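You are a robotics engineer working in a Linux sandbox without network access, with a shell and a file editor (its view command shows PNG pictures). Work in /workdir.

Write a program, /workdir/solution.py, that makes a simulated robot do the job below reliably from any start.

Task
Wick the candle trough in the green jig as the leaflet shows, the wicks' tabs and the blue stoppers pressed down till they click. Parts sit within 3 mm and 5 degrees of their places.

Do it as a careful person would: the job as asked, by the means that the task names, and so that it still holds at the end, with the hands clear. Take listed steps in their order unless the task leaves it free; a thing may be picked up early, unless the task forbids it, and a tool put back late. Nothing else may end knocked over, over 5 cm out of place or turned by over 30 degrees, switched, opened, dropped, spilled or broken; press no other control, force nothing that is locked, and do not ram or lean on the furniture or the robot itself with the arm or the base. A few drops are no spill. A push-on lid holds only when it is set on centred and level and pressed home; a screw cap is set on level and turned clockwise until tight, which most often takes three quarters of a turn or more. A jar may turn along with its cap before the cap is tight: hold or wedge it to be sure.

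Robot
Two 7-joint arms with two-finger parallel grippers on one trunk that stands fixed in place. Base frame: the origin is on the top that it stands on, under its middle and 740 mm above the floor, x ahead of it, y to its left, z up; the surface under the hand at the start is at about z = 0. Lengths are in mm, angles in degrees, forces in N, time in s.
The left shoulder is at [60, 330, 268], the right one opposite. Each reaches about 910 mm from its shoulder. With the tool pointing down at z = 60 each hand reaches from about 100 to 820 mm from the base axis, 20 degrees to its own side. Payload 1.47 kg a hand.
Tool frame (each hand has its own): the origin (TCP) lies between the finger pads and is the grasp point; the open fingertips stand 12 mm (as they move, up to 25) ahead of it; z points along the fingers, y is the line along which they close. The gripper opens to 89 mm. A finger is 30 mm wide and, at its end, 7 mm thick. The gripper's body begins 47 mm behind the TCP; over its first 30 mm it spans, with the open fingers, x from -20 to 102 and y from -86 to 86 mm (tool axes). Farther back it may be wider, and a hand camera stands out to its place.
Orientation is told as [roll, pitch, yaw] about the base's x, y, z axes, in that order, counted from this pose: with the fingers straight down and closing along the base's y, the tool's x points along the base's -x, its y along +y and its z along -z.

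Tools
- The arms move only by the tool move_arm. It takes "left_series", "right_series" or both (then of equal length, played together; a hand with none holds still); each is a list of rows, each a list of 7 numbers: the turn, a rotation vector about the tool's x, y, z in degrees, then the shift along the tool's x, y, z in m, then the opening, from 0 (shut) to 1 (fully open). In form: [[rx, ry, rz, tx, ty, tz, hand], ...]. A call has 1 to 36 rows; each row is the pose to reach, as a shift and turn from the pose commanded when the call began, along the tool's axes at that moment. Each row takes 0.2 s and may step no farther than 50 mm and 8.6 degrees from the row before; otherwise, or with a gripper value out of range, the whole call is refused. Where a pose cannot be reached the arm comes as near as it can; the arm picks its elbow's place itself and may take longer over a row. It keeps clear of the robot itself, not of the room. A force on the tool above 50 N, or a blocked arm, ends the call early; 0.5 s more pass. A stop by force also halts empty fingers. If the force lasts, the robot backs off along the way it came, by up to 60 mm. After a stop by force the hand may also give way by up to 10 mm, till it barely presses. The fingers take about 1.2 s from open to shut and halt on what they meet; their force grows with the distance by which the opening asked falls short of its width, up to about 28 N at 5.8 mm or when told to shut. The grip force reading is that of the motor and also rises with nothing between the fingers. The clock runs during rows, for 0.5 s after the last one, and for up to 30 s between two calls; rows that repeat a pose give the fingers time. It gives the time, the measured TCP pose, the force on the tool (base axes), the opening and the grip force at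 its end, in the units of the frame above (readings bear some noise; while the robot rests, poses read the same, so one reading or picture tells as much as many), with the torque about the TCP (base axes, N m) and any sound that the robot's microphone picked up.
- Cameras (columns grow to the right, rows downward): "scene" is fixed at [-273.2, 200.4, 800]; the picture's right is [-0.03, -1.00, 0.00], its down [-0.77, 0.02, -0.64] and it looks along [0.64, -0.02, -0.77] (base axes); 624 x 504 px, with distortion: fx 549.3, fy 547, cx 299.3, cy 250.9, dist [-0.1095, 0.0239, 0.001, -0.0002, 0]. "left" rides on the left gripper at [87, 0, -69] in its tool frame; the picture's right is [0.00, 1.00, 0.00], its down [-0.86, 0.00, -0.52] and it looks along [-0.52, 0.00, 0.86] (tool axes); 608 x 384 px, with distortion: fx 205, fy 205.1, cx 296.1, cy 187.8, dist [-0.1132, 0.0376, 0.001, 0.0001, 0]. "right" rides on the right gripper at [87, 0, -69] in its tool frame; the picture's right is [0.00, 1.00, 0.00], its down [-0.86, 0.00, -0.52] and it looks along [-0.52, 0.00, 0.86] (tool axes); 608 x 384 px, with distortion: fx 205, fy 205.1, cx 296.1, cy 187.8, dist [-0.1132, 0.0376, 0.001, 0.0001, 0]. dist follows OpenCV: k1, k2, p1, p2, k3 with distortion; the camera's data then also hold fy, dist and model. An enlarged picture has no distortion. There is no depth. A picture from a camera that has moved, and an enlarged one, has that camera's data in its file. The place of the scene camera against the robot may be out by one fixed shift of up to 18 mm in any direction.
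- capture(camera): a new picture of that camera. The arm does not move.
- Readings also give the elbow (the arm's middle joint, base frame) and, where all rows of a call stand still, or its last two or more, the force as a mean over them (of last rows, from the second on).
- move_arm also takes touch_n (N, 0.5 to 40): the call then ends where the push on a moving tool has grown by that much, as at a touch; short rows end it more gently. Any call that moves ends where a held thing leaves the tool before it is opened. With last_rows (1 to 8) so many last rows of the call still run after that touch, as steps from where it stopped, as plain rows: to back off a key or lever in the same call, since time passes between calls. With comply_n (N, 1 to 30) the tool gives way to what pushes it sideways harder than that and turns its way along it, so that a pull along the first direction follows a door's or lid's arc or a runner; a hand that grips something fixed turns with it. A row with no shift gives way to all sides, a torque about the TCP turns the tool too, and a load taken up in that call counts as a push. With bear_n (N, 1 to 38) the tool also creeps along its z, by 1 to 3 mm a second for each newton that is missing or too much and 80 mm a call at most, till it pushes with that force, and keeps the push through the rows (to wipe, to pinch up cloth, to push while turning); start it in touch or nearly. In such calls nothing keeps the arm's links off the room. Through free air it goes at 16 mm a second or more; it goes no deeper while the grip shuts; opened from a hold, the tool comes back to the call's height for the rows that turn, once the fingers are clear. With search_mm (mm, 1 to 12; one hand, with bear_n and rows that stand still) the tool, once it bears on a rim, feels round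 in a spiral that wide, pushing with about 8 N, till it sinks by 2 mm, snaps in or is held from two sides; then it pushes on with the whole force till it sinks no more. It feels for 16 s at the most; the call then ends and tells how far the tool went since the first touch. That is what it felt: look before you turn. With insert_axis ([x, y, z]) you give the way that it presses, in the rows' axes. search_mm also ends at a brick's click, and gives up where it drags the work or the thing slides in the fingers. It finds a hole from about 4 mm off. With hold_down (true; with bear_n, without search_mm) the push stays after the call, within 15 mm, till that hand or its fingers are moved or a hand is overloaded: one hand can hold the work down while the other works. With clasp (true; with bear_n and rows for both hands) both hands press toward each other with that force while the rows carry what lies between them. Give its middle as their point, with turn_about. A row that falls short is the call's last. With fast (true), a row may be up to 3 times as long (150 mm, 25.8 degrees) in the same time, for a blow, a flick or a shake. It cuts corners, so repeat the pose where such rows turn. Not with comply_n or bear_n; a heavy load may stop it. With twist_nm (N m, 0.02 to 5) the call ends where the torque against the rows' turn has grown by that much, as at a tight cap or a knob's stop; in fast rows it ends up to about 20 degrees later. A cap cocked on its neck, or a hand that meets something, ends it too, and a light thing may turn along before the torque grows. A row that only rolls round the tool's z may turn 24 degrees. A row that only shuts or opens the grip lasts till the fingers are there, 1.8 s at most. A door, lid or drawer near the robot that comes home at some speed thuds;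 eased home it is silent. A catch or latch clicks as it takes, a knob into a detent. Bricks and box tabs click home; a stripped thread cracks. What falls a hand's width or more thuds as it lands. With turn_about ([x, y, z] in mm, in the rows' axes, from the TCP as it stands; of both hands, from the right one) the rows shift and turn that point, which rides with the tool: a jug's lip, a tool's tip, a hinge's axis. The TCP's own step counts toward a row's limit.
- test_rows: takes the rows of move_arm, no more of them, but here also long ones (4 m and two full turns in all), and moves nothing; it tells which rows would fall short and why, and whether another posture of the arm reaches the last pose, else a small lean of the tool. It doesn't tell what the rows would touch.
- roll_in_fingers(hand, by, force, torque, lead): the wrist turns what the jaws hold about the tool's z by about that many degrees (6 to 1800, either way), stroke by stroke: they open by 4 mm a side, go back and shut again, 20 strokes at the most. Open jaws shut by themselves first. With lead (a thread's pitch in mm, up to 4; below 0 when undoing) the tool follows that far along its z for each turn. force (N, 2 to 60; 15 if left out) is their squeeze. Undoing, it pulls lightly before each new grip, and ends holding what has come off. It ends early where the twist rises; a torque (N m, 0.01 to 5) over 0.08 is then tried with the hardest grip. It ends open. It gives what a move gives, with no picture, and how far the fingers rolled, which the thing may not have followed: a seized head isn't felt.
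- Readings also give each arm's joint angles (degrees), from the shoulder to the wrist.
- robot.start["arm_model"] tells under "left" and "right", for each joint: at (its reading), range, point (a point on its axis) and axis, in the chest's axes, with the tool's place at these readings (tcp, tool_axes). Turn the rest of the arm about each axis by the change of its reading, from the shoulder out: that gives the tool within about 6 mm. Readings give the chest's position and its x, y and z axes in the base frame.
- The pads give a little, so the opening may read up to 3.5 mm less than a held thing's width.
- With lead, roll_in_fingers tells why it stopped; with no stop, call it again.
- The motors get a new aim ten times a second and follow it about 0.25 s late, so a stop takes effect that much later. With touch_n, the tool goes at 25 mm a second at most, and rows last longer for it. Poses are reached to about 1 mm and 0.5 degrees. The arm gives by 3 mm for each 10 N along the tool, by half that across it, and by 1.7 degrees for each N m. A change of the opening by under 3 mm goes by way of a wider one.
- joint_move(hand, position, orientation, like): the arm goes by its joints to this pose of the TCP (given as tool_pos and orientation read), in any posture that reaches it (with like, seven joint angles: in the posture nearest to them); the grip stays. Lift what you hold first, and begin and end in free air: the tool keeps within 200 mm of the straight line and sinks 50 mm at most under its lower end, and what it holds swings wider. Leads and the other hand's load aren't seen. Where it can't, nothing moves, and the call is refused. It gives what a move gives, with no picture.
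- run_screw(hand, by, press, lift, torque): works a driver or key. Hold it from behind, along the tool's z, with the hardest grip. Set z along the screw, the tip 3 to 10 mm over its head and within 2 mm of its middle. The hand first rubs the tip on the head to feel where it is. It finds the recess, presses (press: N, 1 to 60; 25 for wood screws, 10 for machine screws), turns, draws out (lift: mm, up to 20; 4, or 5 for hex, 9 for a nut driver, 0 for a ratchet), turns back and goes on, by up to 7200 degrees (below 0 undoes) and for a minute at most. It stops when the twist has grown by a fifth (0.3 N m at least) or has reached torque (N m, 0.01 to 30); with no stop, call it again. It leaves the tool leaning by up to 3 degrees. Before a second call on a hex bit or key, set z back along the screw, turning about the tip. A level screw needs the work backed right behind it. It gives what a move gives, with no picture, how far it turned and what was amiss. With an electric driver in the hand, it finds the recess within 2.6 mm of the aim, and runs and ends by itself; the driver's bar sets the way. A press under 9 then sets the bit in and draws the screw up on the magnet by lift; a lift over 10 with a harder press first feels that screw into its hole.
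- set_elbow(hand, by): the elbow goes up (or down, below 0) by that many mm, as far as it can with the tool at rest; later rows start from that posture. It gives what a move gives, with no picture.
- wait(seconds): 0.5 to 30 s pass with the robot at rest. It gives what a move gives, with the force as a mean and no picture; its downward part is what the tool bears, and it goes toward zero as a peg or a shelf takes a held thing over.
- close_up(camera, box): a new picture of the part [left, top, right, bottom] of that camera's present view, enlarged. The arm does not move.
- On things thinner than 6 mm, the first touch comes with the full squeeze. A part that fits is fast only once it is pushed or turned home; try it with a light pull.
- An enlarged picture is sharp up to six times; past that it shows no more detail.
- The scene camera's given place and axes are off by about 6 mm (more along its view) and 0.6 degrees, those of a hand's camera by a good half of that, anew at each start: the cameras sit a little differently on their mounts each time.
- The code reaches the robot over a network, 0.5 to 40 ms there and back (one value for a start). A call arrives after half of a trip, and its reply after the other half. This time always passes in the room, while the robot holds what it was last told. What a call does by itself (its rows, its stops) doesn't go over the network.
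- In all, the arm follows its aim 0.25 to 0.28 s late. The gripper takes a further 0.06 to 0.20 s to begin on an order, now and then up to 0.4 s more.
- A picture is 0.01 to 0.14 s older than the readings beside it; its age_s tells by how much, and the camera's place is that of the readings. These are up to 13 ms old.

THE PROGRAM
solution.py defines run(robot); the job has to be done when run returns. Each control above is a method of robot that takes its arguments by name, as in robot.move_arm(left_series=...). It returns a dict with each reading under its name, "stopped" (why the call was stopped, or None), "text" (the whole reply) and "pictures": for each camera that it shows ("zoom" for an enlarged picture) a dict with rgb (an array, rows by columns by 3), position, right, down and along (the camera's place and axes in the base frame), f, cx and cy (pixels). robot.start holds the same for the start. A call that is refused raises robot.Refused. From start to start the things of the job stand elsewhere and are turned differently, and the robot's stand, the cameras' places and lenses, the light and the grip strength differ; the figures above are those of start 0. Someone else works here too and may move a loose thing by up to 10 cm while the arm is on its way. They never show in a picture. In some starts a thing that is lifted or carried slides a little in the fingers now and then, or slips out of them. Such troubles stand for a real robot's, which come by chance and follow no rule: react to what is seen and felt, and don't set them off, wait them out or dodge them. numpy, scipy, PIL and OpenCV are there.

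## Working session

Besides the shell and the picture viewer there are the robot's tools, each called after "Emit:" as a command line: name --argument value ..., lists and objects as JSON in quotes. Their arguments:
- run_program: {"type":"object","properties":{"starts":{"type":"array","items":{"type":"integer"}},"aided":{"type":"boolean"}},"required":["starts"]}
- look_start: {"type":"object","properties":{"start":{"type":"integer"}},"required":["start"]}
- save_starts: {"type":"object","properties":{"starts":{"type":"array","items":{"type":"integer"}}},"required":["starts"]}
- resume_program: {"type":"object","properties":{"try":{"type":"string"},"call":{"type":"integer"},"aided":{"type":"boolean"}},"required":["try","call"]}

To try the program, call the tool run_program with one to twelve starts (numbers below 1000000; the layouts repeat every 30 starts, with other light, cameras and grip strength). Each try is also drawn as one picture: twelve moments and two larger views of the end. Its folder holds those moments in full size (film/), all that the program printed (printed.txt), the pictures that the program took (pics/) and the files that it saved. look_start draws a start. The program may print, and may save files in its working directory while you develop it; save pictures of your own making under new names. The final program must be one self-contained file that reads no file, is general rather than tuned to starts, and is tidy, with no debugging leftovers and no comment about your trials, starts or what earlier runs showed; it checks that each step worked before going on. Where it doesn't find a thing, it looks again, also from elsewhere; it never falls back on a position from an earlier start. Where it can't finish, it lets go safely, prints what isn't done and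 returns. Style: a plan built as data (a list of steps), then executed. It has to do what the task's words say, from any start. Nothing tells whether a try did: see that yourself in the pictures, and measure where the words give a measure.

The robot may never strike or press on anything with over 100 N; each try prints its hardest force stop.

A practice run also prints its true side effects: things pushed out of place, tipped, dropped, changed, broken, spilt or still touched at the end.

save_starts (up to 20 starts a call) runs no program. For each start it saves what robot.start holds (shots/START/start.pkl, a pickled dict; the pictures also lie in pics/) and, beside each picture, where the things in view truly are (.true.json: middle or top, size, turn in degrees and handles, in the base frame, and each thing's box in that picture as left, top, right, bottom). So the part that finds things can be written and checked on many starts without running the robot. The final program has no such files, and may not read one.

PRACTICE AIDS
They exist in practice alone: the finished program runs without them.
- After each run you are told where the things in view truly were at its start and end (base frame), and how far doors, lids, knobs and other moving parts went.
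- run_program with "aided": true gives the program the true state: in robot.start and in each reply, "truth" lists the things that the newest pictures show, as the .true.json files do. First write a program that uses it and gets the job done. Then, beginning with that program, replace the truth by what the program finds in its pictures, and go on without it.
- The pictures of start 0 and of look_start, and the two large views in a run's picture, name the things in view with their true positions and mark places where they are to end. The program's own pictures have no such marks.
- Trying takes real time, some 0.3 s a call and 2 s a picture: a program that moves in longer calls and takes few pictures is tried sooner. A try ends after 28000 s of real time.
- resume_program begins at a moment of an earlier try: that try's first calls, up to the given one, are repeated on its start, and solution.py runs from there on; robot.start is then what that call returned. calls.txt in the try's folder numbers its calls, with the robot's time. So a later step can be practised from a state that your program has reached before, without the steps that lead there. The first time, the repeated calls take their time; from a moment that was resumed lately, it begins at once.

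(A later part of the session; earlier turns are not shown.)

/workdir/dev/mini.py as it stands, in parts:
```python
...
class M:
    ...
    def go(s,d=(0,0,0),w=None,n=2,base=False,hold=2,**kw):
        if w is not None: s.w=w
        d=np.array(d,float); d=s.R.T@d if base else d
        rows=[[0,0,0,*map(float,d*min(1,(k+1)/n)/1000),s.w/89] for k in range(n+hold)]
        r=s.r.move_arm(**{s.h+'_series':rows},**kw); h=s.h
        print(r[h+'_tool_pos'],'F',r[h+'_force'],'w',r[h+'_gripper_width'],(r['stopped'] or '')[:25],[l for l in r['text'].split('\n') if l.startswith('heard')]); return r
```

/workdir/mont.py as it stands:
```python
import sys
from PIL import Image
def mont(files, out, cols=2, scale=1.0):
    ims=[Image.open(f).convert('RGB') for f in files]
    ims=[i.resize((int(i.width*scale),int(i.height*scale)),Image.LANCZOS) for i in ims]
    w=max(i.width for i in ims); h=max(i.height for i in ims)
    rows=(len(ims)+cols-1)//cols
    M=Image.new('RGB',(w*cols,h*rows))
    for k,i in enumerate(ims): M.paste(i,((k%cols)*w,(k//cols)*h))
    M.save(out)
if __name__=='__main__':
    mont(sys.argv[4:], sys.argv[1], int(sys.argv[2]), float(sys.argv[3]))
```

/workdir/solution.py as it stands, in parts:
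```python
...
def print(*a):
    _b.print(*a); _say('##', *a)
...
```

```bash
cd /workdir; python mont.py v/a.png 3 0.9 runs/019_start5/f054_0.jpg runs/019_start5/f064_0.jpg runs/019_start5/f076_0.jpg runs/019_start5/f056_0.jpg runs/019_start5/f066_0.jpg runs/019_start5/f078_0.jpg; grep -n "" runs/019_start3/log.txt | sed -n '25,75p' | cut -c1-200
```

```text
25:  57 47 joint l t62 [553.7, 271.3, 176.5] [   2   -1 -121] F [-0.1, -1.0, -2.1] w 55.9 q [  2   7   4 118   1  54  64] dq 0   
26:  59 48 joint l t64 [328.5, 203.5, 172.8] [   0    0 -135] F [1.1, 0.1, -2.7] w 55.9 q [ 15 -32  10 155   6  56  65] dq 1   
27:  60   fit005 trough q0.99 [  0.66  -0.45 -44.88] y179.5 l0.2 d [-0.25 -0.45 -0.08] 
28:  61   fit006 trough q1.00 [  0.34  -0.64 -45.42] y179.3 l0.3 d [-0.57 -0.64 -0.63] 
29:  64 52 move_ l t68 [329.1, 202.9, 119.0] [   0    0 -135] F [-0.3, 0.1, -2.4] w 55.9 n6 touch 3  
30:  65 53 move_ l t70 [326.7, 203.2, 117.3] [   0    0 -135] F [0.0, 1.1, -3.4] w 55.9 n2 touch 3  
31:  66 54 move_ l t71 [328.7, 203.0, 115.9] [   0    0 -135] F [0.0, -0.3, -2.7] w 55.9 n2 touch 3  
32:  67 55 move_ l t72 [328.8, 203.0, 114.4] [   0    0 -135] F [-0.6, -0.7, -2.4] w 55.9 n2 touch 3  
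33:  69 56 move_ l t75 [327.2, 203.3, 104.0] [   0    0 -135] F [0.2, -0.3, -2.3] w 55.9 n12 touch 2.5  
34:  70 57 move_ l t76 [327.6, 202.0, 97.6] [   0    0 -135] F [1.5, 1.3, -2.4] w 55.9 n5 touch 3 STOP stopped in row 1 (left hand): the force  
35:  70 ## blocked at 52.71694537996777
36:  72 58 move_ l t78 [327.3, 202.4, 171.3] [   0    0 -135] F [0.4, -0.2, -2.6] w 55.9 n7   
37:  73   fit007 trough q1.00 [  0.53  -0.53 -44.8 ] y179.5 l0.1 d [-0.06 -0.15 -0.12] 
38:  74   fit008 trough q1.00 [  0.22  -0.71 -45.61] y179.3 l0.4 d [-0.37 -0.33 -0.93] 
39:  76 61 move_ l t82 [328.1, 202.3, 118.4] [   0    0 -135] F [0.0, 0.5, -2.1] w 55.9 n6 touch 3  
40:  77 62 move_ l t83 [327.8, 202.5, 116.8] [   0    0 -135] F [-0.3, 0.2, -1.9] w 55.9 n2 touch 3  
41:  78 63 move_ l t84 [327.9, 202.4, 115.9] [   0    0 -135] F [-0.5, 0.4, -1.9] w 55.9 n2 touch 3  
42:  79 64 move_ l t85 [327.6, 203.7, 115.1] [   0    0 -135] F [0.7, -0.6, -2.6] w 55.9 n2 touch 3  
43:  81 65 move_ l t88 [328.2, 203.8, 103.3] [   0    0 -135] F [1.5, -0.2, -2.8] w 55.9 n12 touch 2.5  
44:  83 66 move_ l t90 [327.7, 203.4, 72.2] [   0    0 -135] F [-0.6, 1.6, -2.4] w 55.9 n5 touch 3  
45:  83 67 move_ l t91 [328.0, 203.1, 71.5] [   0    0 -135] F [0.3, -0.2, -2.6] w 55.9 n2 touch 3  
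46:  84 68 move_ l t92 [329.2, 203.2, 69.7] [   0    0 -135] F [0.7, -0.2, -3.0] w 55.9 n2 touch 3  
47:  85 69 move_ l t93 [328.1, 202.6, 68.2] [   0    0 -135] F [1.9, 1.3, -2.3] w 55.9 n2 touch 3  
48:  86 70 move_ l t94 [327.7, 202.7, 66.9] [   0    0 -135] F [0.2, 0.4, -2.8] w 55.9 n10 touch 2.5 STOP stopped in row 5 (left hand): the force  
49:  86 ## blocked at 22.098969855359215
50:  88 71 move_ l t97 [329.1, 201.8, 171.1] [   0    0 -135] F [1.3, 0.8, -3.1] w 55.9 n8   
51:  89   fit009 trough q1.00 [  0.5   -0.52 -44.81] y179.5 l0.1 d [ 0.04 -0.06 -0.11] 
52:  90   fit010 trough q1.00 [  0.21  -0.69 -45.67] y179.3 l0.4 d [-0.25 -0.24 -0.97] 
53:  92 74 move_ l t101 [328.9, 203.1, 119.0] [   0    0 -135] F [0.5, -0.4, -2.0] w 55.9 n6 touch 3  
54:  93 75 move_ l t102 [328.9, 204.0, 118.6] [   0    0 -135] F [-0.1, 0.5, -2.9] w 55.9 n2 touch 3  
55:  94 76 move_ l t103 [328.8, 205.1, 116.2] [   0    0 -135] F [0.3, 1.1, -1.8] w 55.9 n2 touch 3  
56:  95 77 move_ l t104 [328.7, 204.0, 115.7] [   0    0 -135] F [0.2, 0.4, -2.6] w 55.9 n2 touch 3  
57:  96 78 move_ l t107 [329.0, 203.8, 103.3] [   0    0 -135] F [-0.7, -0.4, -2.9] w 55.9 n12 touch 2.5  
58:  98 79 move_ l t109 [328.3, 204.2, 72.8] [   0    0 -135] F [0.5, -0.7, -2.5] w 55.9 n5 touch 3  
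59:  99 80 move_ l t110 [329.4, 203.1, 71.2] [   0    0 -135] F [0.3, 0.3, -2.5] w 55.9 n2 touch 3  
60:  99 81 move_ l t111 [329.1, 203.3, 70.3] [   0    0 -135] F [0.7, -0.3, -3.0] w 55.9 n2 touch 3  
61: 100 82 move_ l t112 [329.0, 203.2, 68.2] [   0    0 -135] F [0.2, -0.9, -2.4] w 55.9 n2 touch 3  
62: 101 83 move_ l t113 [328.9, 203.3, 66.0] [   0    0 -135] F [-0.3, -0.3, -2.8] w 55.9 n10 touch 2.5 STOP stopped in row 5 (left hand): the force  
63: 101 ## blocked at 21.189872957425997
64: 103 84 move_ l t116 [328.4, 203.6, 173.7] [   0    0 -135] F [0.1, 0.1, -3.2] w 55.9 n9   
65: 104   fit011 trough q1.00 [  0.49  -0.56 -44.76] y179.4 l0.1 d [-0.01 -0.04 -0.15] 
66: 105   fit012 trough q1.00 [  0.24  -0.72 -45.59] y179.3 l0.4 d [-0.26 -0.2  -0.98] 
67: 107 87 move_ l t120 [326.8, 202.1, 120.0] [   0    0 -135] F [0.7, 0.1, -2.7] w 55.9 n6 touch 3  
68: 108 88 move_ l t121 [326.7, 201.2, 119.0] [   0    0 -135] F [-0.9, -0.5, -3.1] w 55.9 n2 touch 3  
69: 109 89 move_ l t122 [326.7, 201.5, 116.8] [   0    0 -135] F [-0.3, -1.3, -2.0] w 55.9 n2 touch 3  
70: 109 90 move_ l t123 [327.6, 201.0, 116.2] [   0    0 -135] F [0.2, -0.5, -2.7] w 55.9 n2 touch 3  
71: 111 91 move_ l t126 [328.4, 202.6, 103.7] [   0    0 -135] F [0.5, -0.9, -2.2] w 55.9 n12 touch 2.5  
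72: 112 92 move_ l t128 [327.6, 203.1, 78.7] [   0    0 -135] F [0.4, 0.4, -3.4] w 55.9 n5 touch 3 STOP stopped in row 4 (left hand): the force  
73: 112 ## blocked at 33.93703053311968
74: 114 93 move_ l t130 [326.8, 202.1, 172.8] [   0    0 -135] F [-0.6, 0.1, -2.8] w 55.9 n8   
75: 116   fit013 trough q1.00 [  0.47  -0.53 -44.39] y179.5 l0.1 d [-0.16  0.02 -0.32] 
```

View /workdir/v/a.png

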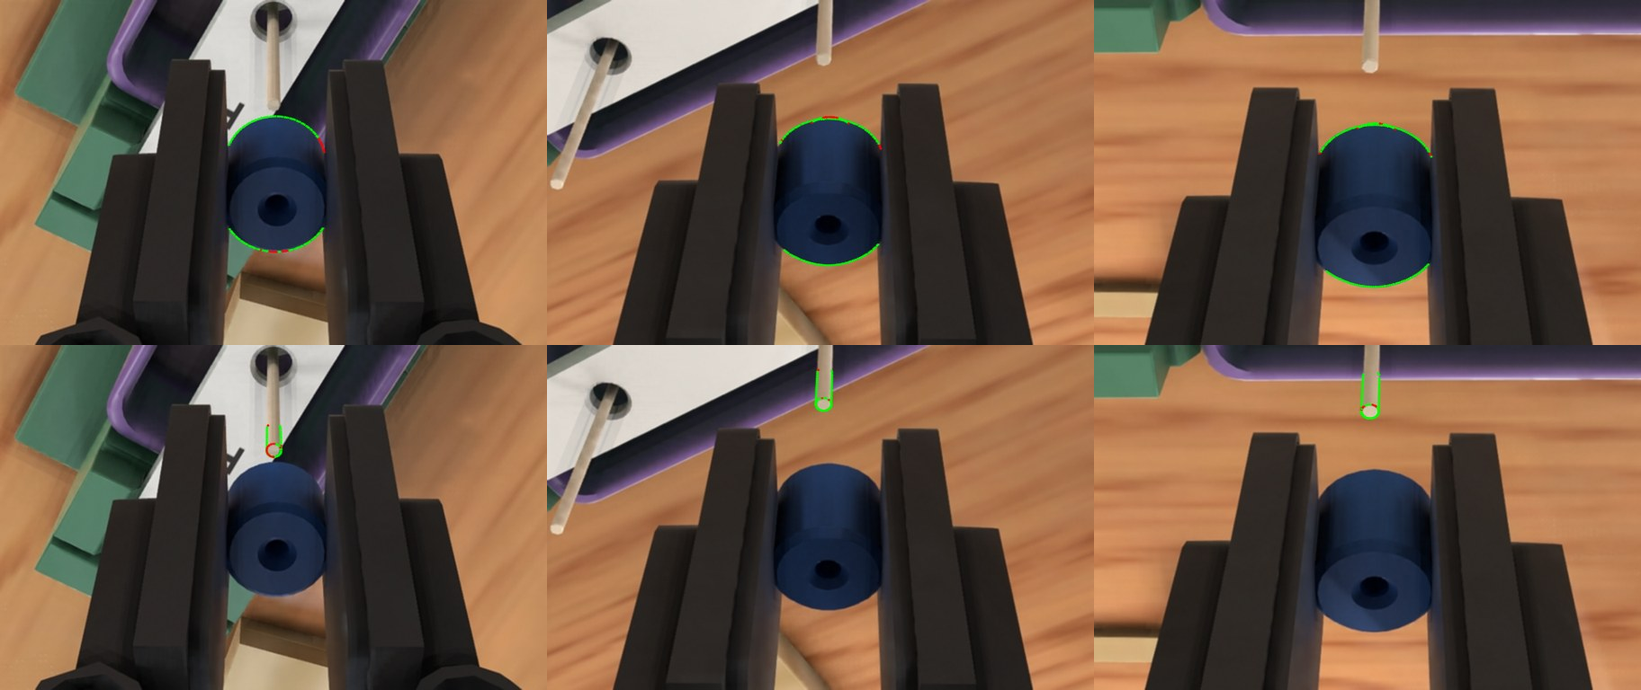

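```bash
cd /workdir; cat runs/018_start5/solution.py | tail -30; cat runs/018_start5/printed.txt | cut -c1-400 | head -30; cat runs/009_start3/printed.txt | head -40 | cut -c1-200; sed -n '46,53p' runs/019_start3/calls.txt | cut -c1-300
```

```text
import numpy as np
from scipy.spatial.transform import Rotation as Rot
class M:
    def __init__(s,robot,h):
        s.r,s.h=robot,h; st=robot.start; s.p=np.array(st[h+'_tool_pos']); s.w=st[h+'_gripper_width']
        s.R=Rot.from_euler('xyz',st[h+'_orientation'],degrees=True).as_matrix()@np.diag([-1,1,-1])
    def go(s,d=(0,0,0),w=None,n=2,base=False,hold=2,**kw):
        if w is not None: s.w=w
        d=np.array(d,float); d=s.R.T@d if base else d
        rows=[[0,0,0,*map(float,d*min(1,(k+1)/n)/1000),s.w/89] for k in range(n+hold)]
        r=s.r.move_arm(**{s.h+'_series':rows},**kw); h=s.h
        print(r[h+'_tool_pos'],'F',r[h+'_force'],'w',r[h+'_gripper_width'],(r['stopped'] or '')[:25],[l for l in r['text'].split('\n') if l.startswith('heard')]); return r
def run(robot):
    m=M(robot,'left'); rng=np.random.default_rng(2); np.set_printoptions(precision=1,suppress=True,linewidth=150)
    r=m.go((0,0,-70),n=5); p0=np.array(r['left_tool_pos']); cum=np.zeros(3)
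    def mv(d,n,**kw):
        nonlocal cum
        cum=cum+d; rows=[[0,0,0,*[float(x)*min(1,(j+1)/n)/1000 for x in d],16/89] for j in range(n+1)]
        r=robot.move_arm(left_series=rows,**kw); return m.R.T@(np.array(r['left_tool_pos'])-p0)-cum
    for dz,n,kw in((1,2,{}),(1,2,{}),(1,2,{}),(1,2,{'touch_n':2}),(2,4,{}),(2,8,{}),(2,2,{}),(2,1,{})):
        t=rng.uniform(-.7,.7,2); E=[mv(np.r_[t-cum[:2],-cum[2]],3)]
        for k in range(8): E.append(mv(np.array([0,0,dz]),n,**kw))
        E=np.array(E).T; print(dz,n,kw,t,'x',E[0],'y',E[1],'z',E[2])
[325.0, 200.0, 177.7] F [0.4, 0.6, 0.2] w 15.9  []
1 2 {} [-0.3 -0.3] x [0.3 0.4 0.3 0.2 0.2 0.1 0.1 0.1 0.1] y [-0.3 -0.4 -0.3 -0.5 -0.7 -0.6 -0.4 -0.7 -0.6] z [0.2 0.1 0.3 0.4 0.2 0.4 0.4 0.4 0.5]
1 2 {} [ 0.4 -0.6] x [ 0.1  0.   0.   0.2 -0.  -0.   0.1  0.   0. ] y [-0.4 -0.4 -0.6 -0.7 -0.5 -0.5 -0.5 -0.4 -0.4] z [ 0.7 -0.1  1.2  1.1  1.2  0.1  0.2  0.3  0.3]
1 2 {} [0.1 0.3] x [0.6 0.4 0.4 0.3 0.3 0.3 0.4 0.5 0.2] y [-0.2 -0.5 -0.4 -0.4 -0.5 -0.5 -0.5 -0.5 -0.6] z [0.9 1.1 1.1 1.1 1.  0.  1.2 0.1 0.2]
1 2 {'touch_n': 2} [-0.4 -0.6] x [ 0.2  0.1  0.2  0.1  0.3 -0.   0.   0.   0.2] y [-0.6 -0.7 -0.6 -0.5 -0.3 -0.6 -0.5 -0.5 -0.6] z [1.1 1.2 0.  0.1 0.7 0.4 0.4 0.4 0.5]
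2 4 {} [-0.3  0.2] x [ 0.3 -0.3 -0.1 -0.2 -0.2  0.6  0.7  0.6  0.3] y [-0.2 -0.5 -0.4 -0.5 -0.6 -0.7 -0.7 -0.6 -0.5] z [0.6 1.3 0.2 0.3 0.5 0.8 1.  0.3 0.5]
2 8 {} [ 0.1 -0.5] x [0.5 0.1 0.3 0.4 0.2 0.4 0.2 0.1 0.2] y [-0.8 -0.8 -1.   0.  -0.7 -0.7 -0.7 -0.7 -0.8] z [ 1.3 -0.2  0.1  0.3  0.3  0.7  0.9  0.9  1. ]
2 2 {} [-0.1  0.2] x [ 0.3  0.4  0.3  0.4 -0.3 -0.1  0.4  0.  -0. ] y [-0.7 -0.5 -0.5 -0.7 -0.8 -0.7 -0.6 -0.5 -0.5] z [0.4 1.  0.8 0.1 0.3 0.6 0.9 1.1 1.4]
2 1 {} [-0.1  0.2] x [ 0.3  0.5  0.2  0.  -0.   0.1 -0.   0.   0.2] y [-0.3 -0.5 -0.4 -0.6 -0.4 -0.6 -0.9 -0.6 -0.4] z [0.5 0.8 0.9 1.2 0.1 0.7 1.  1.1 0.2]
joint          [ 0.1 -0.   0.6] [0. 0. 0.] 1.7
down fast      [2.6 1.2 0.4] [ 0.1 -0.  -0.1] 3.1
wait           [2.8 0.8 0.7] [ 0.1  0.  -0. ] 4.6
zero           [2.8 0.7 0.7] [ 0.1  0.  -0. ] 5.3
hold           [2.8 0.7 0.7] [ 0.1  0.  -0. ] 6.8
up fast        [ 3.2  1.4 -0.6] [ 0.1 -0.1  0. ] 8.2
hold           [ 3.2  1.4 -0.3] [ 0.1  0.  -0. ] 9.7
down slow      [-1.3  0.1  0.1] [ 0.1  0.  -0. ] 13.0
creep          [ 0.4 -0.5  0.1] [ 0.1  0.  -0. ] 14.1
creep          [0.  0.5 0.7] [ 0.1  0.  -0. ] 15.2
creep          [-1.2  0.7 -0.5] [ 0.1  0.  -0. ] 16.4
creep          [-0.1  0.  -1. ] [ 0.1  0.  -0. ] 17.5
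x+.4           [-0.5  0.  -1.2] [ 0.1  0.  -0. ] 18.2
x+.4           [ 0.5 -0.3 -1. ] [ 0.1  0.  -0. ] 18.9
x+.4           [ 0.1 -0.2 -1.1] [ 0.1  0.  -0. ] 19.7
x+.4           [-0.2 -0.2  0. ] [ 0.1  0.  -0. ] 20.4
x+.4           [0.3 0.2 0.1] [ 0.1  0.  -0. ] 21.1
joint          [ 0.3 -0.3 -0.4] [-0.1  0.  -0.1] 22.6
down fast      [ 0.9 -0.2  3.1] [-0.1 -0.   0.1] 23.9
wait           [1.1 0.2 3.1] [-0.1 -0.   0.1] 25.4
zero           [1.1 0.2 3.1] [-0.1 -0.   0.1] 26.1
hold           [1.1 0.2 3.1] [-0.1  0.  -0. ] 27.6
up fast        [ 2.1 -1.6  1.2] [-0.1  0.  -0. ] 29.0
hold           [ 1.7 -2.   1.1] [-0.1  0.  -0. ] 30.5
down slow      [-0.2 -0.1  0.3] [-0.1  0.  -0. ] 33.8
creep          [-0.1  0.6  0.5] [-0.1  0.  -0. ] 35.0
creep          [-0.6  0.2  0.4] [-0.1  0.  -0. ] 36.1
creep          [-0.1 -0.5 -0.2] [-0.1  0.  -0. ] 37.2
creep          [-0.7 -0.   1.3] [-0.1 -0.   0.1] 38.3
x+.4           [-0.2 -0.4  0.5] [-0.1 -0.   0.1] 39.0
x+.4           [-0.7 -0.4  0.6] [-0.1  0.  -0. ] 39.8
x+.4           [-0.7  0.4  1.7] [-0.1  0.  -0. ] 40.5
x+.4           [ 0.  -0.3  0.7] [-0.1 -0.1  0.1] 41.2
x+.4           [-0.5 -0.2  0.8] [-0.1  0.  -0. ] 42.0
joint          [ 0.1  0.4 -0.3] [-0.   0.1  0.1] 43.4
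down fast      [-0.2  0.2 -0.5] [-0.1  0.2  0.2] 44.7
wait           [-0.3  1.  -0.7] [-0.1  0.2  0.2] 46.2
zero           [-0.3  1.  -0.7] [-0.1  0.2  0.2] 47.0
hold           [-0.3  1.  -0.7] [-0.1  0.2  0.2] 48.5
up fast        [ 0.1  0.9 -1.3] [-0.   0.1  0.2] 49.8
46 60.2 s move_arm
47 61.5 s joint_move
48 63.8 s joint_move
49 63.8 s test_rows
50 64.8 s wait
51 64.8 s capture
52 68.3 s move_arm
53 70.0 s move_arm
```

```bash
cd /workdir; cp solution.py /tmp/sol_debug.py; cat dev/mini.py > solution.py; cat >> solution.py <<'E'
def run(robot):
    m=M(robot,'left'); np.set_printoptions(precision=1,suppress=True,linewidth=200)
    p0=m.p.copy(); cum=np.zeros(3); q0=np.array(robot.start['left_joint angles'])
    def mv(d,n=1,hold=0,**kw):
        nonlocal cum
        d=np.array(d,float); cum=cum+d; t=m.R.T@d
        rows=[[0,0,0,*[float(x)*min(1,(j+1)/n)/1000 for x in t],0] for j in range(n+hold)]
        r=robot.move_arm(left_series=rows,**kw); return np.r_[np.array(r['left_tool_pos'])-p0-cum, np.array(r['left_joint angles'])-q0]
    def show(name,E,j=False):
        E=np.array(E).T; print(name,'x',E[0],'y',E[1],'z',E[2])
        if j:
            for k in range(7): print('   q',k,E[3+k])
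    show('updown',[mv((0,0,2*(-1)**k)) for k in range(10)],True)
    show('zero',[mv((0,0,0),1,k%3*2) for k in range(6)])
    show('x.3',[mv((.3,0,0)) for k in range(12)],True)
    show('y.3',[mv((0,.3,0)) for k in range(12)])
    mv((-3.6,-3.6,0))
    show('dz1',[mv((0,0,-1)) for k in range(12)],True)
    show('dz1 hold3',[mv((0,0,-1),1,3) for k in range(12)])
    show('dz.5',[mv((0,0,-.5),1,0) for k in range(12)])
    show('dz3 n12',[mv((0,0,-3),12,0) for k in range(6)])
E
```

```text
(no output)
```

Emit:
resume_program --try "runs/019_start3" --call 51 --aided true

```text
start 3: the program ran to its end; ended at 147 s after 83 calls; force stops 0; side effects: wk trough is still touched; picture: runs/020_start3/film.png
truly, at the start (base frame, mm): candle trough middle [620.0, 303.0, 23.0], turned -112.0 degrees; centring bar middle [472.0, 490.0, 16.0], turned -144.0 degrees; trough wick middle [184.0, 15.0, 51.0], turned -136.0 degrees; wick stopper middle [163.0, 131.0, 18.0], turned -155.0 degrees; trough wick middle [152.0, -17.0, 51.0], turned -136.0 degrees; wick stopper middle [121.0, 113.0, 18.0], turned -155.0 degrees; trough wick middle [120.0, -48.0, 51.0], turned -136.0 degrees; wick stopper middle [80.0, 96.0, 18.0], turned -155.0 degrees; leaflet middle [459.0, -23.0, 133.0], turned -122.0 degrees; wick holder middle [152.0, -17.0, 7.0], turned -136.0 degrees; stopper holder middle [121.0, 113.0, 7.0], turned -157.0 degrees; bar rest middle [464.0, 500.0, 6.0], turned -144.0 degrees
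truly, at the end (base frame, mm): candle trough middle [328.0, 202.0, 104.0], turned -135.0 degrees; centring bar middle [472.0, 490.0, 16.0], turned -144.0 degrees; trough wick middle [184.0, 15.0, 51.0], turned -136.0 degrees; wick stopper middle [163.0, 131.0, 18.0], turned -155.0 degrees; trough wick middle [152.0, -17.0, 51.0], turned -136.0 degrees; wick stopper middle [121.0, 113.0, 18.0], turned -155.0 degrees; trough wick middle [120.0, -48.0, 51.0], turned -136.0 degrees; wick stopper middle [80.0, 96.0, 18.0], turned -155.0 degrees; stopper holder middle [121.0, 113.0, 7.0], turned -157.0 degrees; leaflet middle [459.0, -23.0, 133.0], turned -122.0 degrees; wick holder middle [152.0, -17.0, 7.0], turned -136.0 degrees; bar rest middle [464.0, 500.0, 6.0], turned -144.0 degrees
-1.4 -0.7]
   q 0 [0. 0. 0. 0. 0. 0. 0. 0. 0. 0.]
   q 1 [ 0.1  0.1 -0.1  0.2  0.   0.1  0.   0.2  0.1  0.1]
   q 2 [-0.1  0.   0.   0.   0.   0.   0.   0.   0.1  0. ]
   q 3 [-0.3  0.  -0.2  0.  -0.2 -0.2 -0.3 -0.1 -0.3 -0.1]
   q 4 [0.  0.  0.  0.  0.  0.  0.  0.  0.1 0.1]
   q 5 [ 0.2 -0.2  0.3 -0.2  0.2  0.   0.2 -0.2  0.  -0.1]
   q 6 [0.  0.  0.  0.  0.  0.  0.  0.  0.2 0. ]
zero x [0.2 0.2 0.2 0.2 0.2 0.2] y [-0.1 -0.1 -0.1 -0.1 -0.2 -0.1] z [-0.6 -0.6 -0.6 -0.6 -0.6 -0.6]
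x.3 x [-0.1 -0.5  0.1 -0.3 -0.6 -0.9 -1.2 -0.3 -0.5 -0.1 -0.4 -0.7] y [-0.2 -0.2  0.1  0.1  0.1  0.1  0.1  0.1  0.1  0.3  0.2  0.2] z [-1.3 -1.3 -1.2 -1.2 -1.2 -1.2 -1.2 -0.1 -1.1 -0.8 -0.7 -0.7]
   q 0 [ 0.   0.  -0.1 -0.1 -0.1 -0.1 -0.1 -0.2 -0.2 -0.2 -0.2 -0.2]
   q 1 [0.2 0.2 0.4 0.4 0.4 0.4 0.4 0.5 0.6 0.7 0.7 0.7]
   q 2 [ 0.   0.   0.   0.   0.   0.   0.   0.   0.  -0.1 -0.1 -0.1]
   q 3 [ 0.   0.  -0.1 -0.1 -0.1 -0.1 -0.1 -0.4 -0.3 -0.4 -0.4 -0.4]
   q 4 [ 0.1  0.1  0.   0.   0.   0.   0.  -0.1  0.  -0.1 -0.1 -0.1]
   q 5 [-0.3 -0.3 -0.3 -0.3 -0.3 -0.3 -0.3 -0.2 -0.4 -0.4 -0.4 -0.4]
   q 6 [ 0.   0.   0.   0.   0.   0.   0.  -0.1 -0.1 -0.2 -0.1 -0.1]
y.3 x [-0.7  0.1 -0.2 -0.2 -0.2 -0.3  0.6  0.4  0.4  0.4  0.3 -0.3] y [-0.1  0.5 -0.1 -0.4 -0.7  0.  -0.   0.3  0.3  0.   0.8  0.4] z [-0.7 -0.7 -0.4 -0.4 -0.4 -0.1 -0.2 -0.8 -0.9 -0.9 -0.8 -0.6]
dz1 x [ 0.   0.   0.3  0.8  1.   0.  -0.6 -0.9 -0.8  0.  -0.3 -0.5] y [ 0.7 -0.3  0.   1.2  0.2  0.2  0.5  0.3  0.4 -0.4 -0.1  0. ] z [-0.4 -1.3 -1.4 -2.2 -0.8 -0.7 -0.8 -0.6 -0.6 -0.6 -1.  -0.9]
   q 0 [-0.3 -0.2 -0.2 -0.3 -0.3 -0.2 -0.2 -0.2 -0.2 -0.2 -0.2 -0.2]
   q 1 [0.3 0.6 0.6 0.9 1.  0.9 0.8 0.9 0.9 1.3 1.3 1.4]
   q 2 [0.3 0.5 0.5 0.4 0.5 0.5 0.6 0.6 0.6 0.7 0.7 0.7]
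   q 3 [-0.1  0.   0.2  0.3  0.2  0.5  0.7  0.8  0.9  0.8  1.   1.2]
   q 4 [-0.3 -0.2 -0.2 -0.3 -0.2 -0.2 -0.1 -0.1 -0.1 -0.1 -0.1  0. ]
   q 5 [ 0.  -0.5 -0.8 -1.  -1.  -1.2 -1.3 -1.5 -1.7 -1.9 -2.2 -2.4]
   q 6 [0.3 0.4 0.4 0.2 0.4 0.4 0.4 0.4 0.4 0.5 0.4 0.4]
dz1 hold3 x [-0.4 -0.4  0.8  0.  -0.2  0.9  0.2  0.   0.   0.2 -0.1 -0.1] y [ 0.   0.   0.   0.  -1.  -1.  -0.4 -0.3  0.6 -0.4 -0.5 -0.3] z [-0.7 -0.4 -0.4 -0.6 -0.4 -0.2 -0.3 -0.2 -0.2  0.1  0.4  0.5]
dz.5 x [ 0.   0.1  0.   0.1 -0.8 -0.5  0.2  0.1  0.2  0.2  0.2 -0.8] y [-0.2 -0.3 -0.4 -0.5 -0.6 -0.7 -0.4 -0.4 -0.4 -0.4 -0.4 -0.5] z [ 0.   0.7 -0.1  0.6 -1.3 -0.5 -0.5  0.  -0.7 -0.1  0.4  0.1]
dz3 n12 x [-0.2  0.4 -0.1 -0.7  0.1  0.8] y [ 0.4 -0.9  0.1 -0.5 -0.1 -0.7] z [-0.5 -0.3 -0.6 -0.3 -0.6 -0.4]
```

```bash
cd /workdir; sed -n '128,153p' runs/019_start5/log.txt | cut -c1-200; grep -n -B22 -A3 "gap" runs/014_start5/log.txt | sed -n '28,60p' | cut -c1-200; grep -n -A8 "def fingertip" parts/*.py; grep -n -A12 "def finger_parts" parts/*.py
```

```text
 170 150 move_ l t198 [364.2, 238.5, 219.2] [   0    2 -135] F [0.4, 0.3, 0.5] w 15.9 n9   
 171 151 joint l t199 [317.7, 176.6, 212.8] [   0    0 -110] F [0.0, -0.2, 0.4] w 15.9 q [ 16 -35  14 150   8  64  93] dq 1   
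 174 154 joint l t202 [301.4, 193.6, 212.9] [   0    0 -160] F [-0.2, -0.4, 0.7] w 15.9 q [ 25 -39   4 153   3  66  46] dq 1   
 175   fit032 trough q0.98 [326.83 202.02  12.  ] y44.7 l0.0 d [-1.15 -0.97  0.  ] 
 175 ## trough in jig [-0.91 -0.26 12.  ]
 175   fit033 tip q1.00 [288.65 164.2  108.17] y74.8 l0.0 d [-0.99 -0.76  0.67] 
 175 ## tip in jig [-54.65  -0.18 108.17]
 175   fit034 tip q1.00 [327.25 202.53 107.69] y104.8 l0.0 d [-0.73 -0.47  0.19] 
 175 ## tip in jig [ -0.26  -0.19 107.69]
 176   fit035 tip q1.00 [365.99 240.85 107.33] y104.8 l0.0 d [-0.32 -0.18 -0.17] 
 176 ## tip in jig [ 54.24  -0.31 107.33]
 176 ## STEP bar left 0
 176 157 move_ l t205 [301.5, 193.5, 212.9] [   0    0 -160] F [-0.5, 0.0, 0.5] w 45.9 n1   
 177 158 joint l t206 [357.4, 311.4, 184.6] [   0    0 -148] F [0.2, 0.2, -0.3] w 45.9 q [  0 -32   3 154   3  58  33] dq 0   
 178 159 joint l t207 [351.9, 448.2, 153.5] [   0    0 -136] F [0.8, -0.1, -0.4] w 45.9 q [-24 -25   2 154   1  51  21] dq 1   
 180   fit036 bar q1.00 [354.33 448.3   12.  ] y43.6 l0.0 d [2.33 0.3  0.  ] 
 181 163 move_ l t211 [353.9, 448.2, 57.2] [   0    0 -136] F [-0.5, 0.4, 0.2] w 45.9 n8   
 182   fit037 bar q1.00 [354.18 448.37  12.  ] y43.6 l0.0 d [-0.14  0.07 -0.  ] 
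 183 166 move_ l t214 [354.2, 448.5, 38.3] [   0    0 -136] F [-0.4, 0.0, 0.4] w 45.9 n5 touch 4  
 185   fit038 bar q0.98 [353.84 448.23  12.  ] y43.6 l0.0 d [-0.34 -0.13  0.  ] 
 186 169 move_ l t216 [354.4, 448.6, 38.4] [   0    0 -137] F [0.1, -0.4, 0.3] w 22.0 n1   
 188 170 move_ l t218 [354.7, 447.9, 138.2] [   0    0 -136] F [0.1, 0.9, -0.3] w 22.0 n8   
 191 171 joint l t220 [327.3, 203.2, 154.3] [   0    0 -135] F [-0.3, -1.0, -1.3] w 22.0 q [ 16 -30  10 157   6  53  65] dq 1   
 193   fit039 bar q0.88 [  0.96  -0.18 -26.42] y179.8 l0.1 d [-0.31 -0.23  0.07] 
 193   fit040 bar q0.92 [ -0.7   -0.19 -25.42] y179.8 l0.1 d [-1.97 -0.23  1.08] 
 195 175 move_ l t223 [327.3, 203.2, 141.3] [   0    0 -135] F [0.0, -0.1, -0.3] w 22.0 n4 touch 3  
38- 103   fit006 trough q0.99 [327.62 202.21  12.  ] y44.7 l0.0 d [ 0.22 -0.61  0.  ] 
39- 103 ## trough in jig [-0.27 -0.58 12.  ]
40- 103 ## STEP wick left 0
41- 104 65 move_ l t90 [301.6, 193.4, 212.5] [   0    0 -160] F [0.8, 0.0, 0.3] w 23.8 n1   
42- 106 66 joint l t91 [280.2, 71.2, 220.4] [  0   0 173] F [-0.3, -0.2, 0.3] w 23.8 q [ 43 -25   6 142   3  63  40] dq 2   
43- 107 67 joint l t93 [203.8, -48.3, 210.9] [  0   0 146] F [0.5, 0.5, 0.6] w 23.8 q [ 63 -11   6 132   1  59  34] dq 3   
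44- 109   fit007 wick holder q0.97 [230.76 -11.87   0.  ] y56.2 l0.0 d [2.76 0.13 0.  ] 
45- 109   fit008 wick q0.71 [205.14 -48.85   6.  ] y56.2 l0.0 d [-0.6   0.42  0.  ] 
46- 111 71 move_ l t98 [206.3, -49.3, 133.2] [  0   0 146] F [0.1, 0.1, -0.7] w 23.8 n7   
47- 113   fit009 wick holder q0.99 [230.8  -12.19   0.  ] y56.2 l0.0 d [ 0.04 -0.32  0.  ] 
48- 113   fit010 wick q0.67 [204.91 -48.84   6.  ] y56.2 l0.0 d [-0.85  0.74  0.  ] 
49- 114 74 move_ l t101 [205.9, -50.0, 96.4] [  0   0 146] F [0.2, -0.3, 0.6] w 23.8 n6 touch 4  
50- 116   fit011 wick holder q1.00 [230.95 -12.42   0.  ] y56.2 l0.0 d [ 0.15 -0.23  0.  ] 
51- 116   fit012 wick q0.50 [204.6  -49.03   6.  ] y56.2 l0.0 d [-1.32  0.78  0.  ] 
52- 117 77 move_ l t104 [205.9, -50.1, 96.5] [  0   0 146] F [-0.3, 0.5, 0.1] w 2.4 n1   
53- 121 78 move_ l t106 [205.9, -50.3, 196.6] [  0   0 146] F [-0.7, 0.0, 0.1] w 2.4 n8   
54- 123 79 joint l t107 [251.2, 92.9, 231.1] [ -1  -4 155] F [0.1, -1.3, 0.0] w 2.4 q [ 48 -30   2 143   2  70  24] dq 1   
55- 124 80 joint l t108 [289.7, 164.1, 218.3] [  0   0 164] F [0.7, -0.2, -0.5] w 2.4 q [ 34 -38   2 152   1  66  20] dq 1   
56- 127   fit013 wick q0.84 [  0.06  -0.25 -90.23] y-90.3 l0.3 d [-0.33 -0.27  0.37] 
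57- 133 84 move_ l t115 [289.3, 163.8, 114.0] [  0   0 165] F [-0.2, -0.6, -0.4] w 2.4 n8 touch 4  
58- 134 85 move_ l t116 [289.4, 163.7, 109.4] [  0   0 165] F [-0.1, -0.7, -0.5] w 2.4 n5 touch 3  
59- 137 86 move_ l t119 [289.0, 163.9, 107.6] [  0   0 165] F [0.2, 0.2, 0.1] w 2.4 n12 touch 12 STOP stopped in row 8 (left hand): the force  heard: snap
60: 137 ## gap 0.3686713669789583 heard: snap
61- 138 87 move_ l t120 [289.0, 163.9, 107.5] [  0   0 165] F [-0.7, -0.1, -0.5] w 16.0 n1   
62- 140 88 move_ l t122 [289.8, 163.7, 218.6] [  0   0 165] F [0.4, -0.7, -1.0] w 16.0 n9   
63- 140 ## STEP wick left 0
64- 141 89 move_ l t123 [289.4, 163.6, 218.5] [  0   0 165] F [0.4, -1.0, -0.1] w 24.1 n1   
65- 142 90 joint l t124 [229.9, -13.9, 212.0] [  0   0 146] F [0.1, 0.0, 0.5] w 24.1 q [ 58 -15   5 135   2  60  29] dq 2   
66- 144   fit014 wick holder q1.00 [230.37 -12.13   0.  ] y56.0 l0.0 d [-0.58  0.29  0.  ] 
67- 144   fit015 wick q0.62 [229.72 -11.68   6.  ] y56.0 l0.0 d [-0.65  0.45  0.  ] 
68- 146 94 move_ l t128 [230.1, -11.8, 133.1] [  0   0 146] F [0.3, 0.7, 0.6] w 24.1 n7   
69- 148   fit016 wick holder q0.99 [230.5  -11.92   0.  ] y56.0 l0.0 d [0.14 0.21 0.  ] 
70- 148   fit017 wick q0.70 [229.55 -11.15   6.  ] y56.0 l0.0 d [-0.95  0.77  0.  ] 
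parts/p5_chain.py:38:def fingertip(opening):
parts/p5_chain.py-39-    """How far the fingertips stand ahead of the tool point."""
parts/p5_chain.py-40-    return np.sqrt(55 ** 2 - (opening / 2 - 8.7) ** 2) - 30
parts/p5_chain.py-41-
parts/p5_chain.py-42-
parts/p5_chain.py-43-def finger_parts(opening):
parts/p5_chain.py-44-    """The convex parts of the gripper that its own camera sees, in the tool frame."""
parts/p5_chain.py-45-    tip, gap = fingertip(opening), opening / 2
parts/p5_chain.py-46-    parts = [box((-28, 28), (-52, 52), (-47, -75))]
parts/p5_chain.py:43:def finger_parts(opening):
parts/p5_chain.py-44-    """The convex parts of the gripper that its own camera sees, in the tool frame."""
parts/p5_chain.py-45-    tip, gap = fingertip(opening), opening / 2
parts/p5_chain.py-46-    parts = [box((-28, 28), (-52, 52), (-47, -75))]
parts/p5_chain.py-47-    for side in (-1, 1):
parts/p5_chain.py-48-        parts += [box((-15.5, 15.5), (side * gap, side * (gap + 7.5)), (tip + 0.5, tip - 40)),
parts/p5_chain.py-49-                  box((-15.5, 15.5), (side * (gap + 5), side * (gap + 15)), (tip - 10, tip - 45)),
parts/p5_chain.py-50-                  box((-19, 19), (side * (gap + 4), side * (60 + 0.6 * gap)), (tip - 33, -75))]
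parts/p5_chain.py-51-    return parts
parts/p5_chain.py-52-
parts/p5_chain.py-53-
parts/p5_chain.py-54-def hand_balls(opening):
parts/p5_chain.py-55-    """Balls (x, y, z, radius in the tool frame) that fill the gripper and its camera."""
```

```bash
cd /workdir; python mont.py v/a.png 3 0.9 runs/019_start5/f036_0.jpg runs/019_start5/f037_0.jpg runs/019_start5/f038_0.jpg runs/019_start5/f039_0.jpg runs/019_start5/f041_0.jpg runs/019_start5/f044_0.jpg
```

```text
(no output)
```

View /workdir/v/a.png

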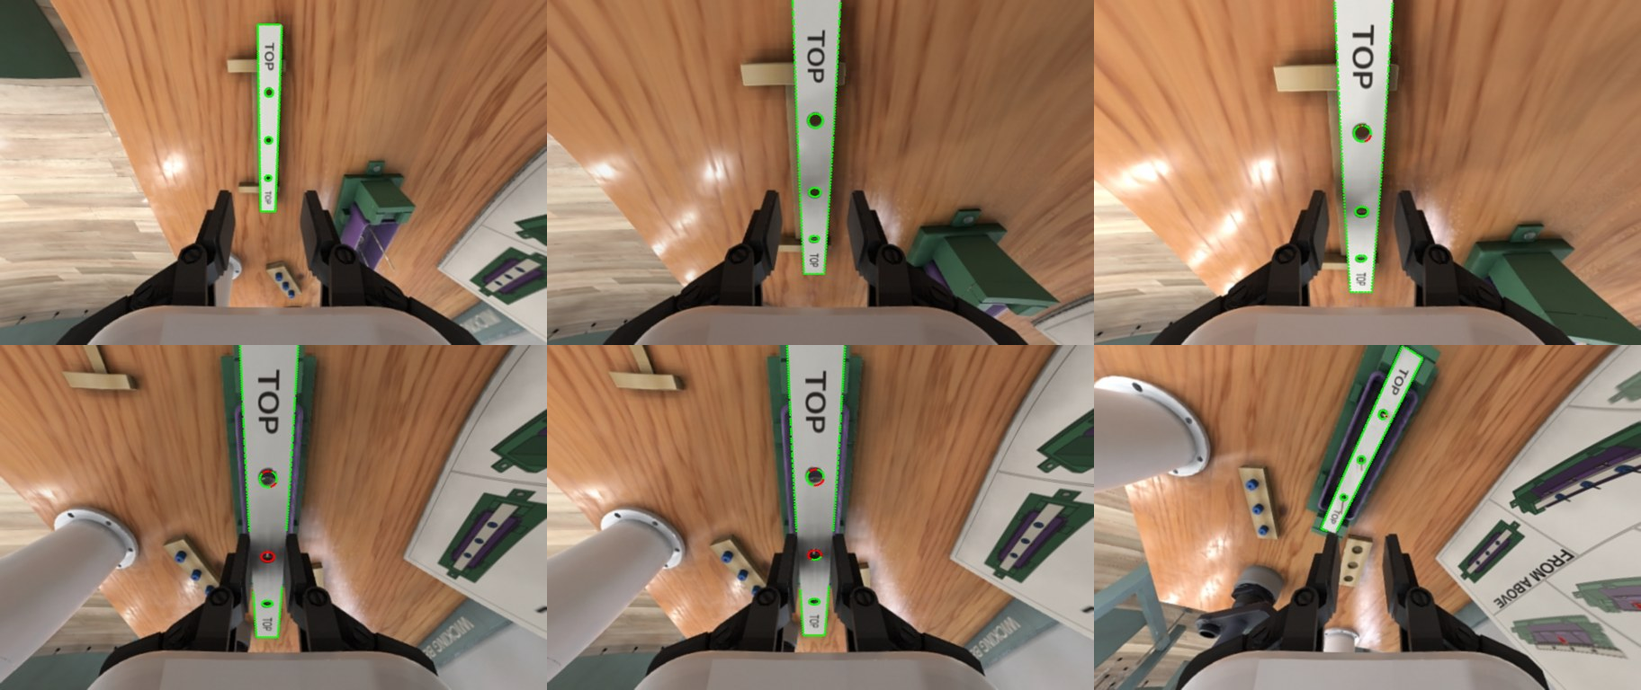

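```bash
cd /workdir; sed -i "s/print(r\[h+'_tool_pos'\],'F',r\[h+'_force'\],/print(r[h+'_tool_pos'],r[h+'_orientation'],'F',r[h+'_force'],'M',r[h+'_moment'],/" dev/mini.py; cat dev/mini.py > solution.py; cat >> solution.py <<'E'
def run(robot):
    m=M(robot,'left'); m.w=0
    m.go((0,0,3),base=True,hold=4)
    for k in range(12): m.go((0,0,-1),base=True,hold=5)
E
```

```text
(no output)
```

Emit:
resume_program --try "runs/019_start5" --call 184 --aided true

```text
start 5: the program ran to its end; ended at 258 s after 13 calls; force stops 0; side effects: wk bar is still touched; picture: runs/021_start5/film.png
truly, at the start (base frame, mm): candle trough middle [606.0, 388.0, 23.0], turned -150.0 degrees; centring bar middle [354.0, 448.0, 16.0], turned -136.0 degrees; trough wick middle [255.0, 25.0, 51.0], turned -124.0 degrees; wick stopper middle [148.0, 216.0, 18.0], turned -112.0 degrees; trough wick middle [231.0, -12.0, 51.0], turned -124.0 degrees; wick stopper middle [130.0, 175.0, 18.0], turned -112.0 degrees; trough wick middle [206.0, -50.0, 51.0], turned -124.0 degrees; wick stopper middle [112.0, 134.0, 18.0], turned -112.0 degrees; leaflet middle [610.0, 29.0, 133.0], turned -132.0 degrees; bar rest middle [345.0, 458.0, 6.0], turned -136.0 degrees; wick holder middle [231.0, -12.0, 7.0], turned -124.0 degrees; stopper holder middle [130.0, 175.0, 7.0], turned -114.0 degrees
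truly, at the end (base frame, mm): candle trough middle [327.0, 202.0, 35.0], turned -135.0 degrees; centring bar middle [328.0, 203.0, 62.0], turned -135.0 degrees; trough wick middle [366.0, 241.0, 62.0], turned -75.0 degrees; wick stopper middle [148.0, 216.0, 18.0], turned -112.0 degrees; trough wick middle [327.0, 202.0, 62.0], turned -75.0 degrees; wick stopper middle [130.0, 175.0, 18.0], turned -112.0 degrees; trough wick middle [288.0, 164.0, 62.0], turned -106.0 degrees; wick stopper middle [112.0, 134.0, 18.0], turned -112.0 degrees; stopper holder middle [130.0, 175.0, 7.0], turned -114.0 degrees; wick holder middle [230.0, -12.0, 7.0], turned -124.0 degrees; bar rest middle [345.0, 458.0, 6.0], turned -136.0 degrees; leaflet middle [610.0, 29.0, 133.0], turned -132.0 degrees
[328.5, 203.2, 96.0] [0.3, 0.2, -134.8] F [-0.4, -0.3, -1.1] M [0.01, 0.03, 0.01] w 22.1  []
[328.4, 203.2, 95.6] [0.3, 0.2, -134.8] F [0.2, -0.4, -0.2] M [0.0, -0.02, -0.03] w 22.1  []
[328.3, 203.6, 94.2] [0.2, 0.1, -134.9] F [-0.7, 0.9, -0.5] M [-0.06, 0.05, -0.08] w 22.1  []
[328.2, 203.6, 93.1] [0.2, 0.1, -134.9] F [-0.6, -0.2, -0.9] M [-0.02, 0.05, -0.11] w 22.1  []
[328.1, 203.5, 92.1] [0.2, 0.1, -134.9] F [-0.6, 0.1, -0.5] M [-0.02, 0.01, -0.02] w 22.1  []
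[328.1, 203.5, 92.1] [0.2, 0.2, -134.9] F [-1.4, 0.7, -1.1] M [0.03, 0.01, -0.08] w 22.1  []
[328.1, 203.6, 90.9] [0.2, 0.2, -134.8] F [-0.5, -0.2, -0.6] M [-0.01, 0.01, 0.0] w 22.1  []
[328.1, 203.6, 89.6] [0.3, 0.2, -134.8] F [-0.3, 0.3, -0.8] M [0.02, 0.03, -0.03] w 22.1  []
[328.0, 203.5, 88.5] [0.3, 0.2, -134.8] F [0.6, 0.3, -0.6] M [0.01, -0.03, -0.02] w 22.1  []
[328.0, 203.5, 87.5] [0.3, 0.1, -134.8] F [0.0, -0.4, -0.5] M [-0.05, 0.0, -0.04] w 22.1  []
[328.1, 203.4, 87.3] [0.2, 0.0, -134.9] F [-0.2, 0.2, 2.9] M [-0.02, 0.09, -0.01] w 22.1  []
[328.1, 203.4, 87.3] [0.2, 0.1, -134.9] F [0.1, 0.0, 2.5] M [-0.03, 0.06, -0.06] w 22.1  []
[328.4, 203.2, 87.3] [0.0, 0.0, -135.0] F [-3.6, 0.8, 8.5] M [0.05, 0.11, -0.07] w 22.1  []
```

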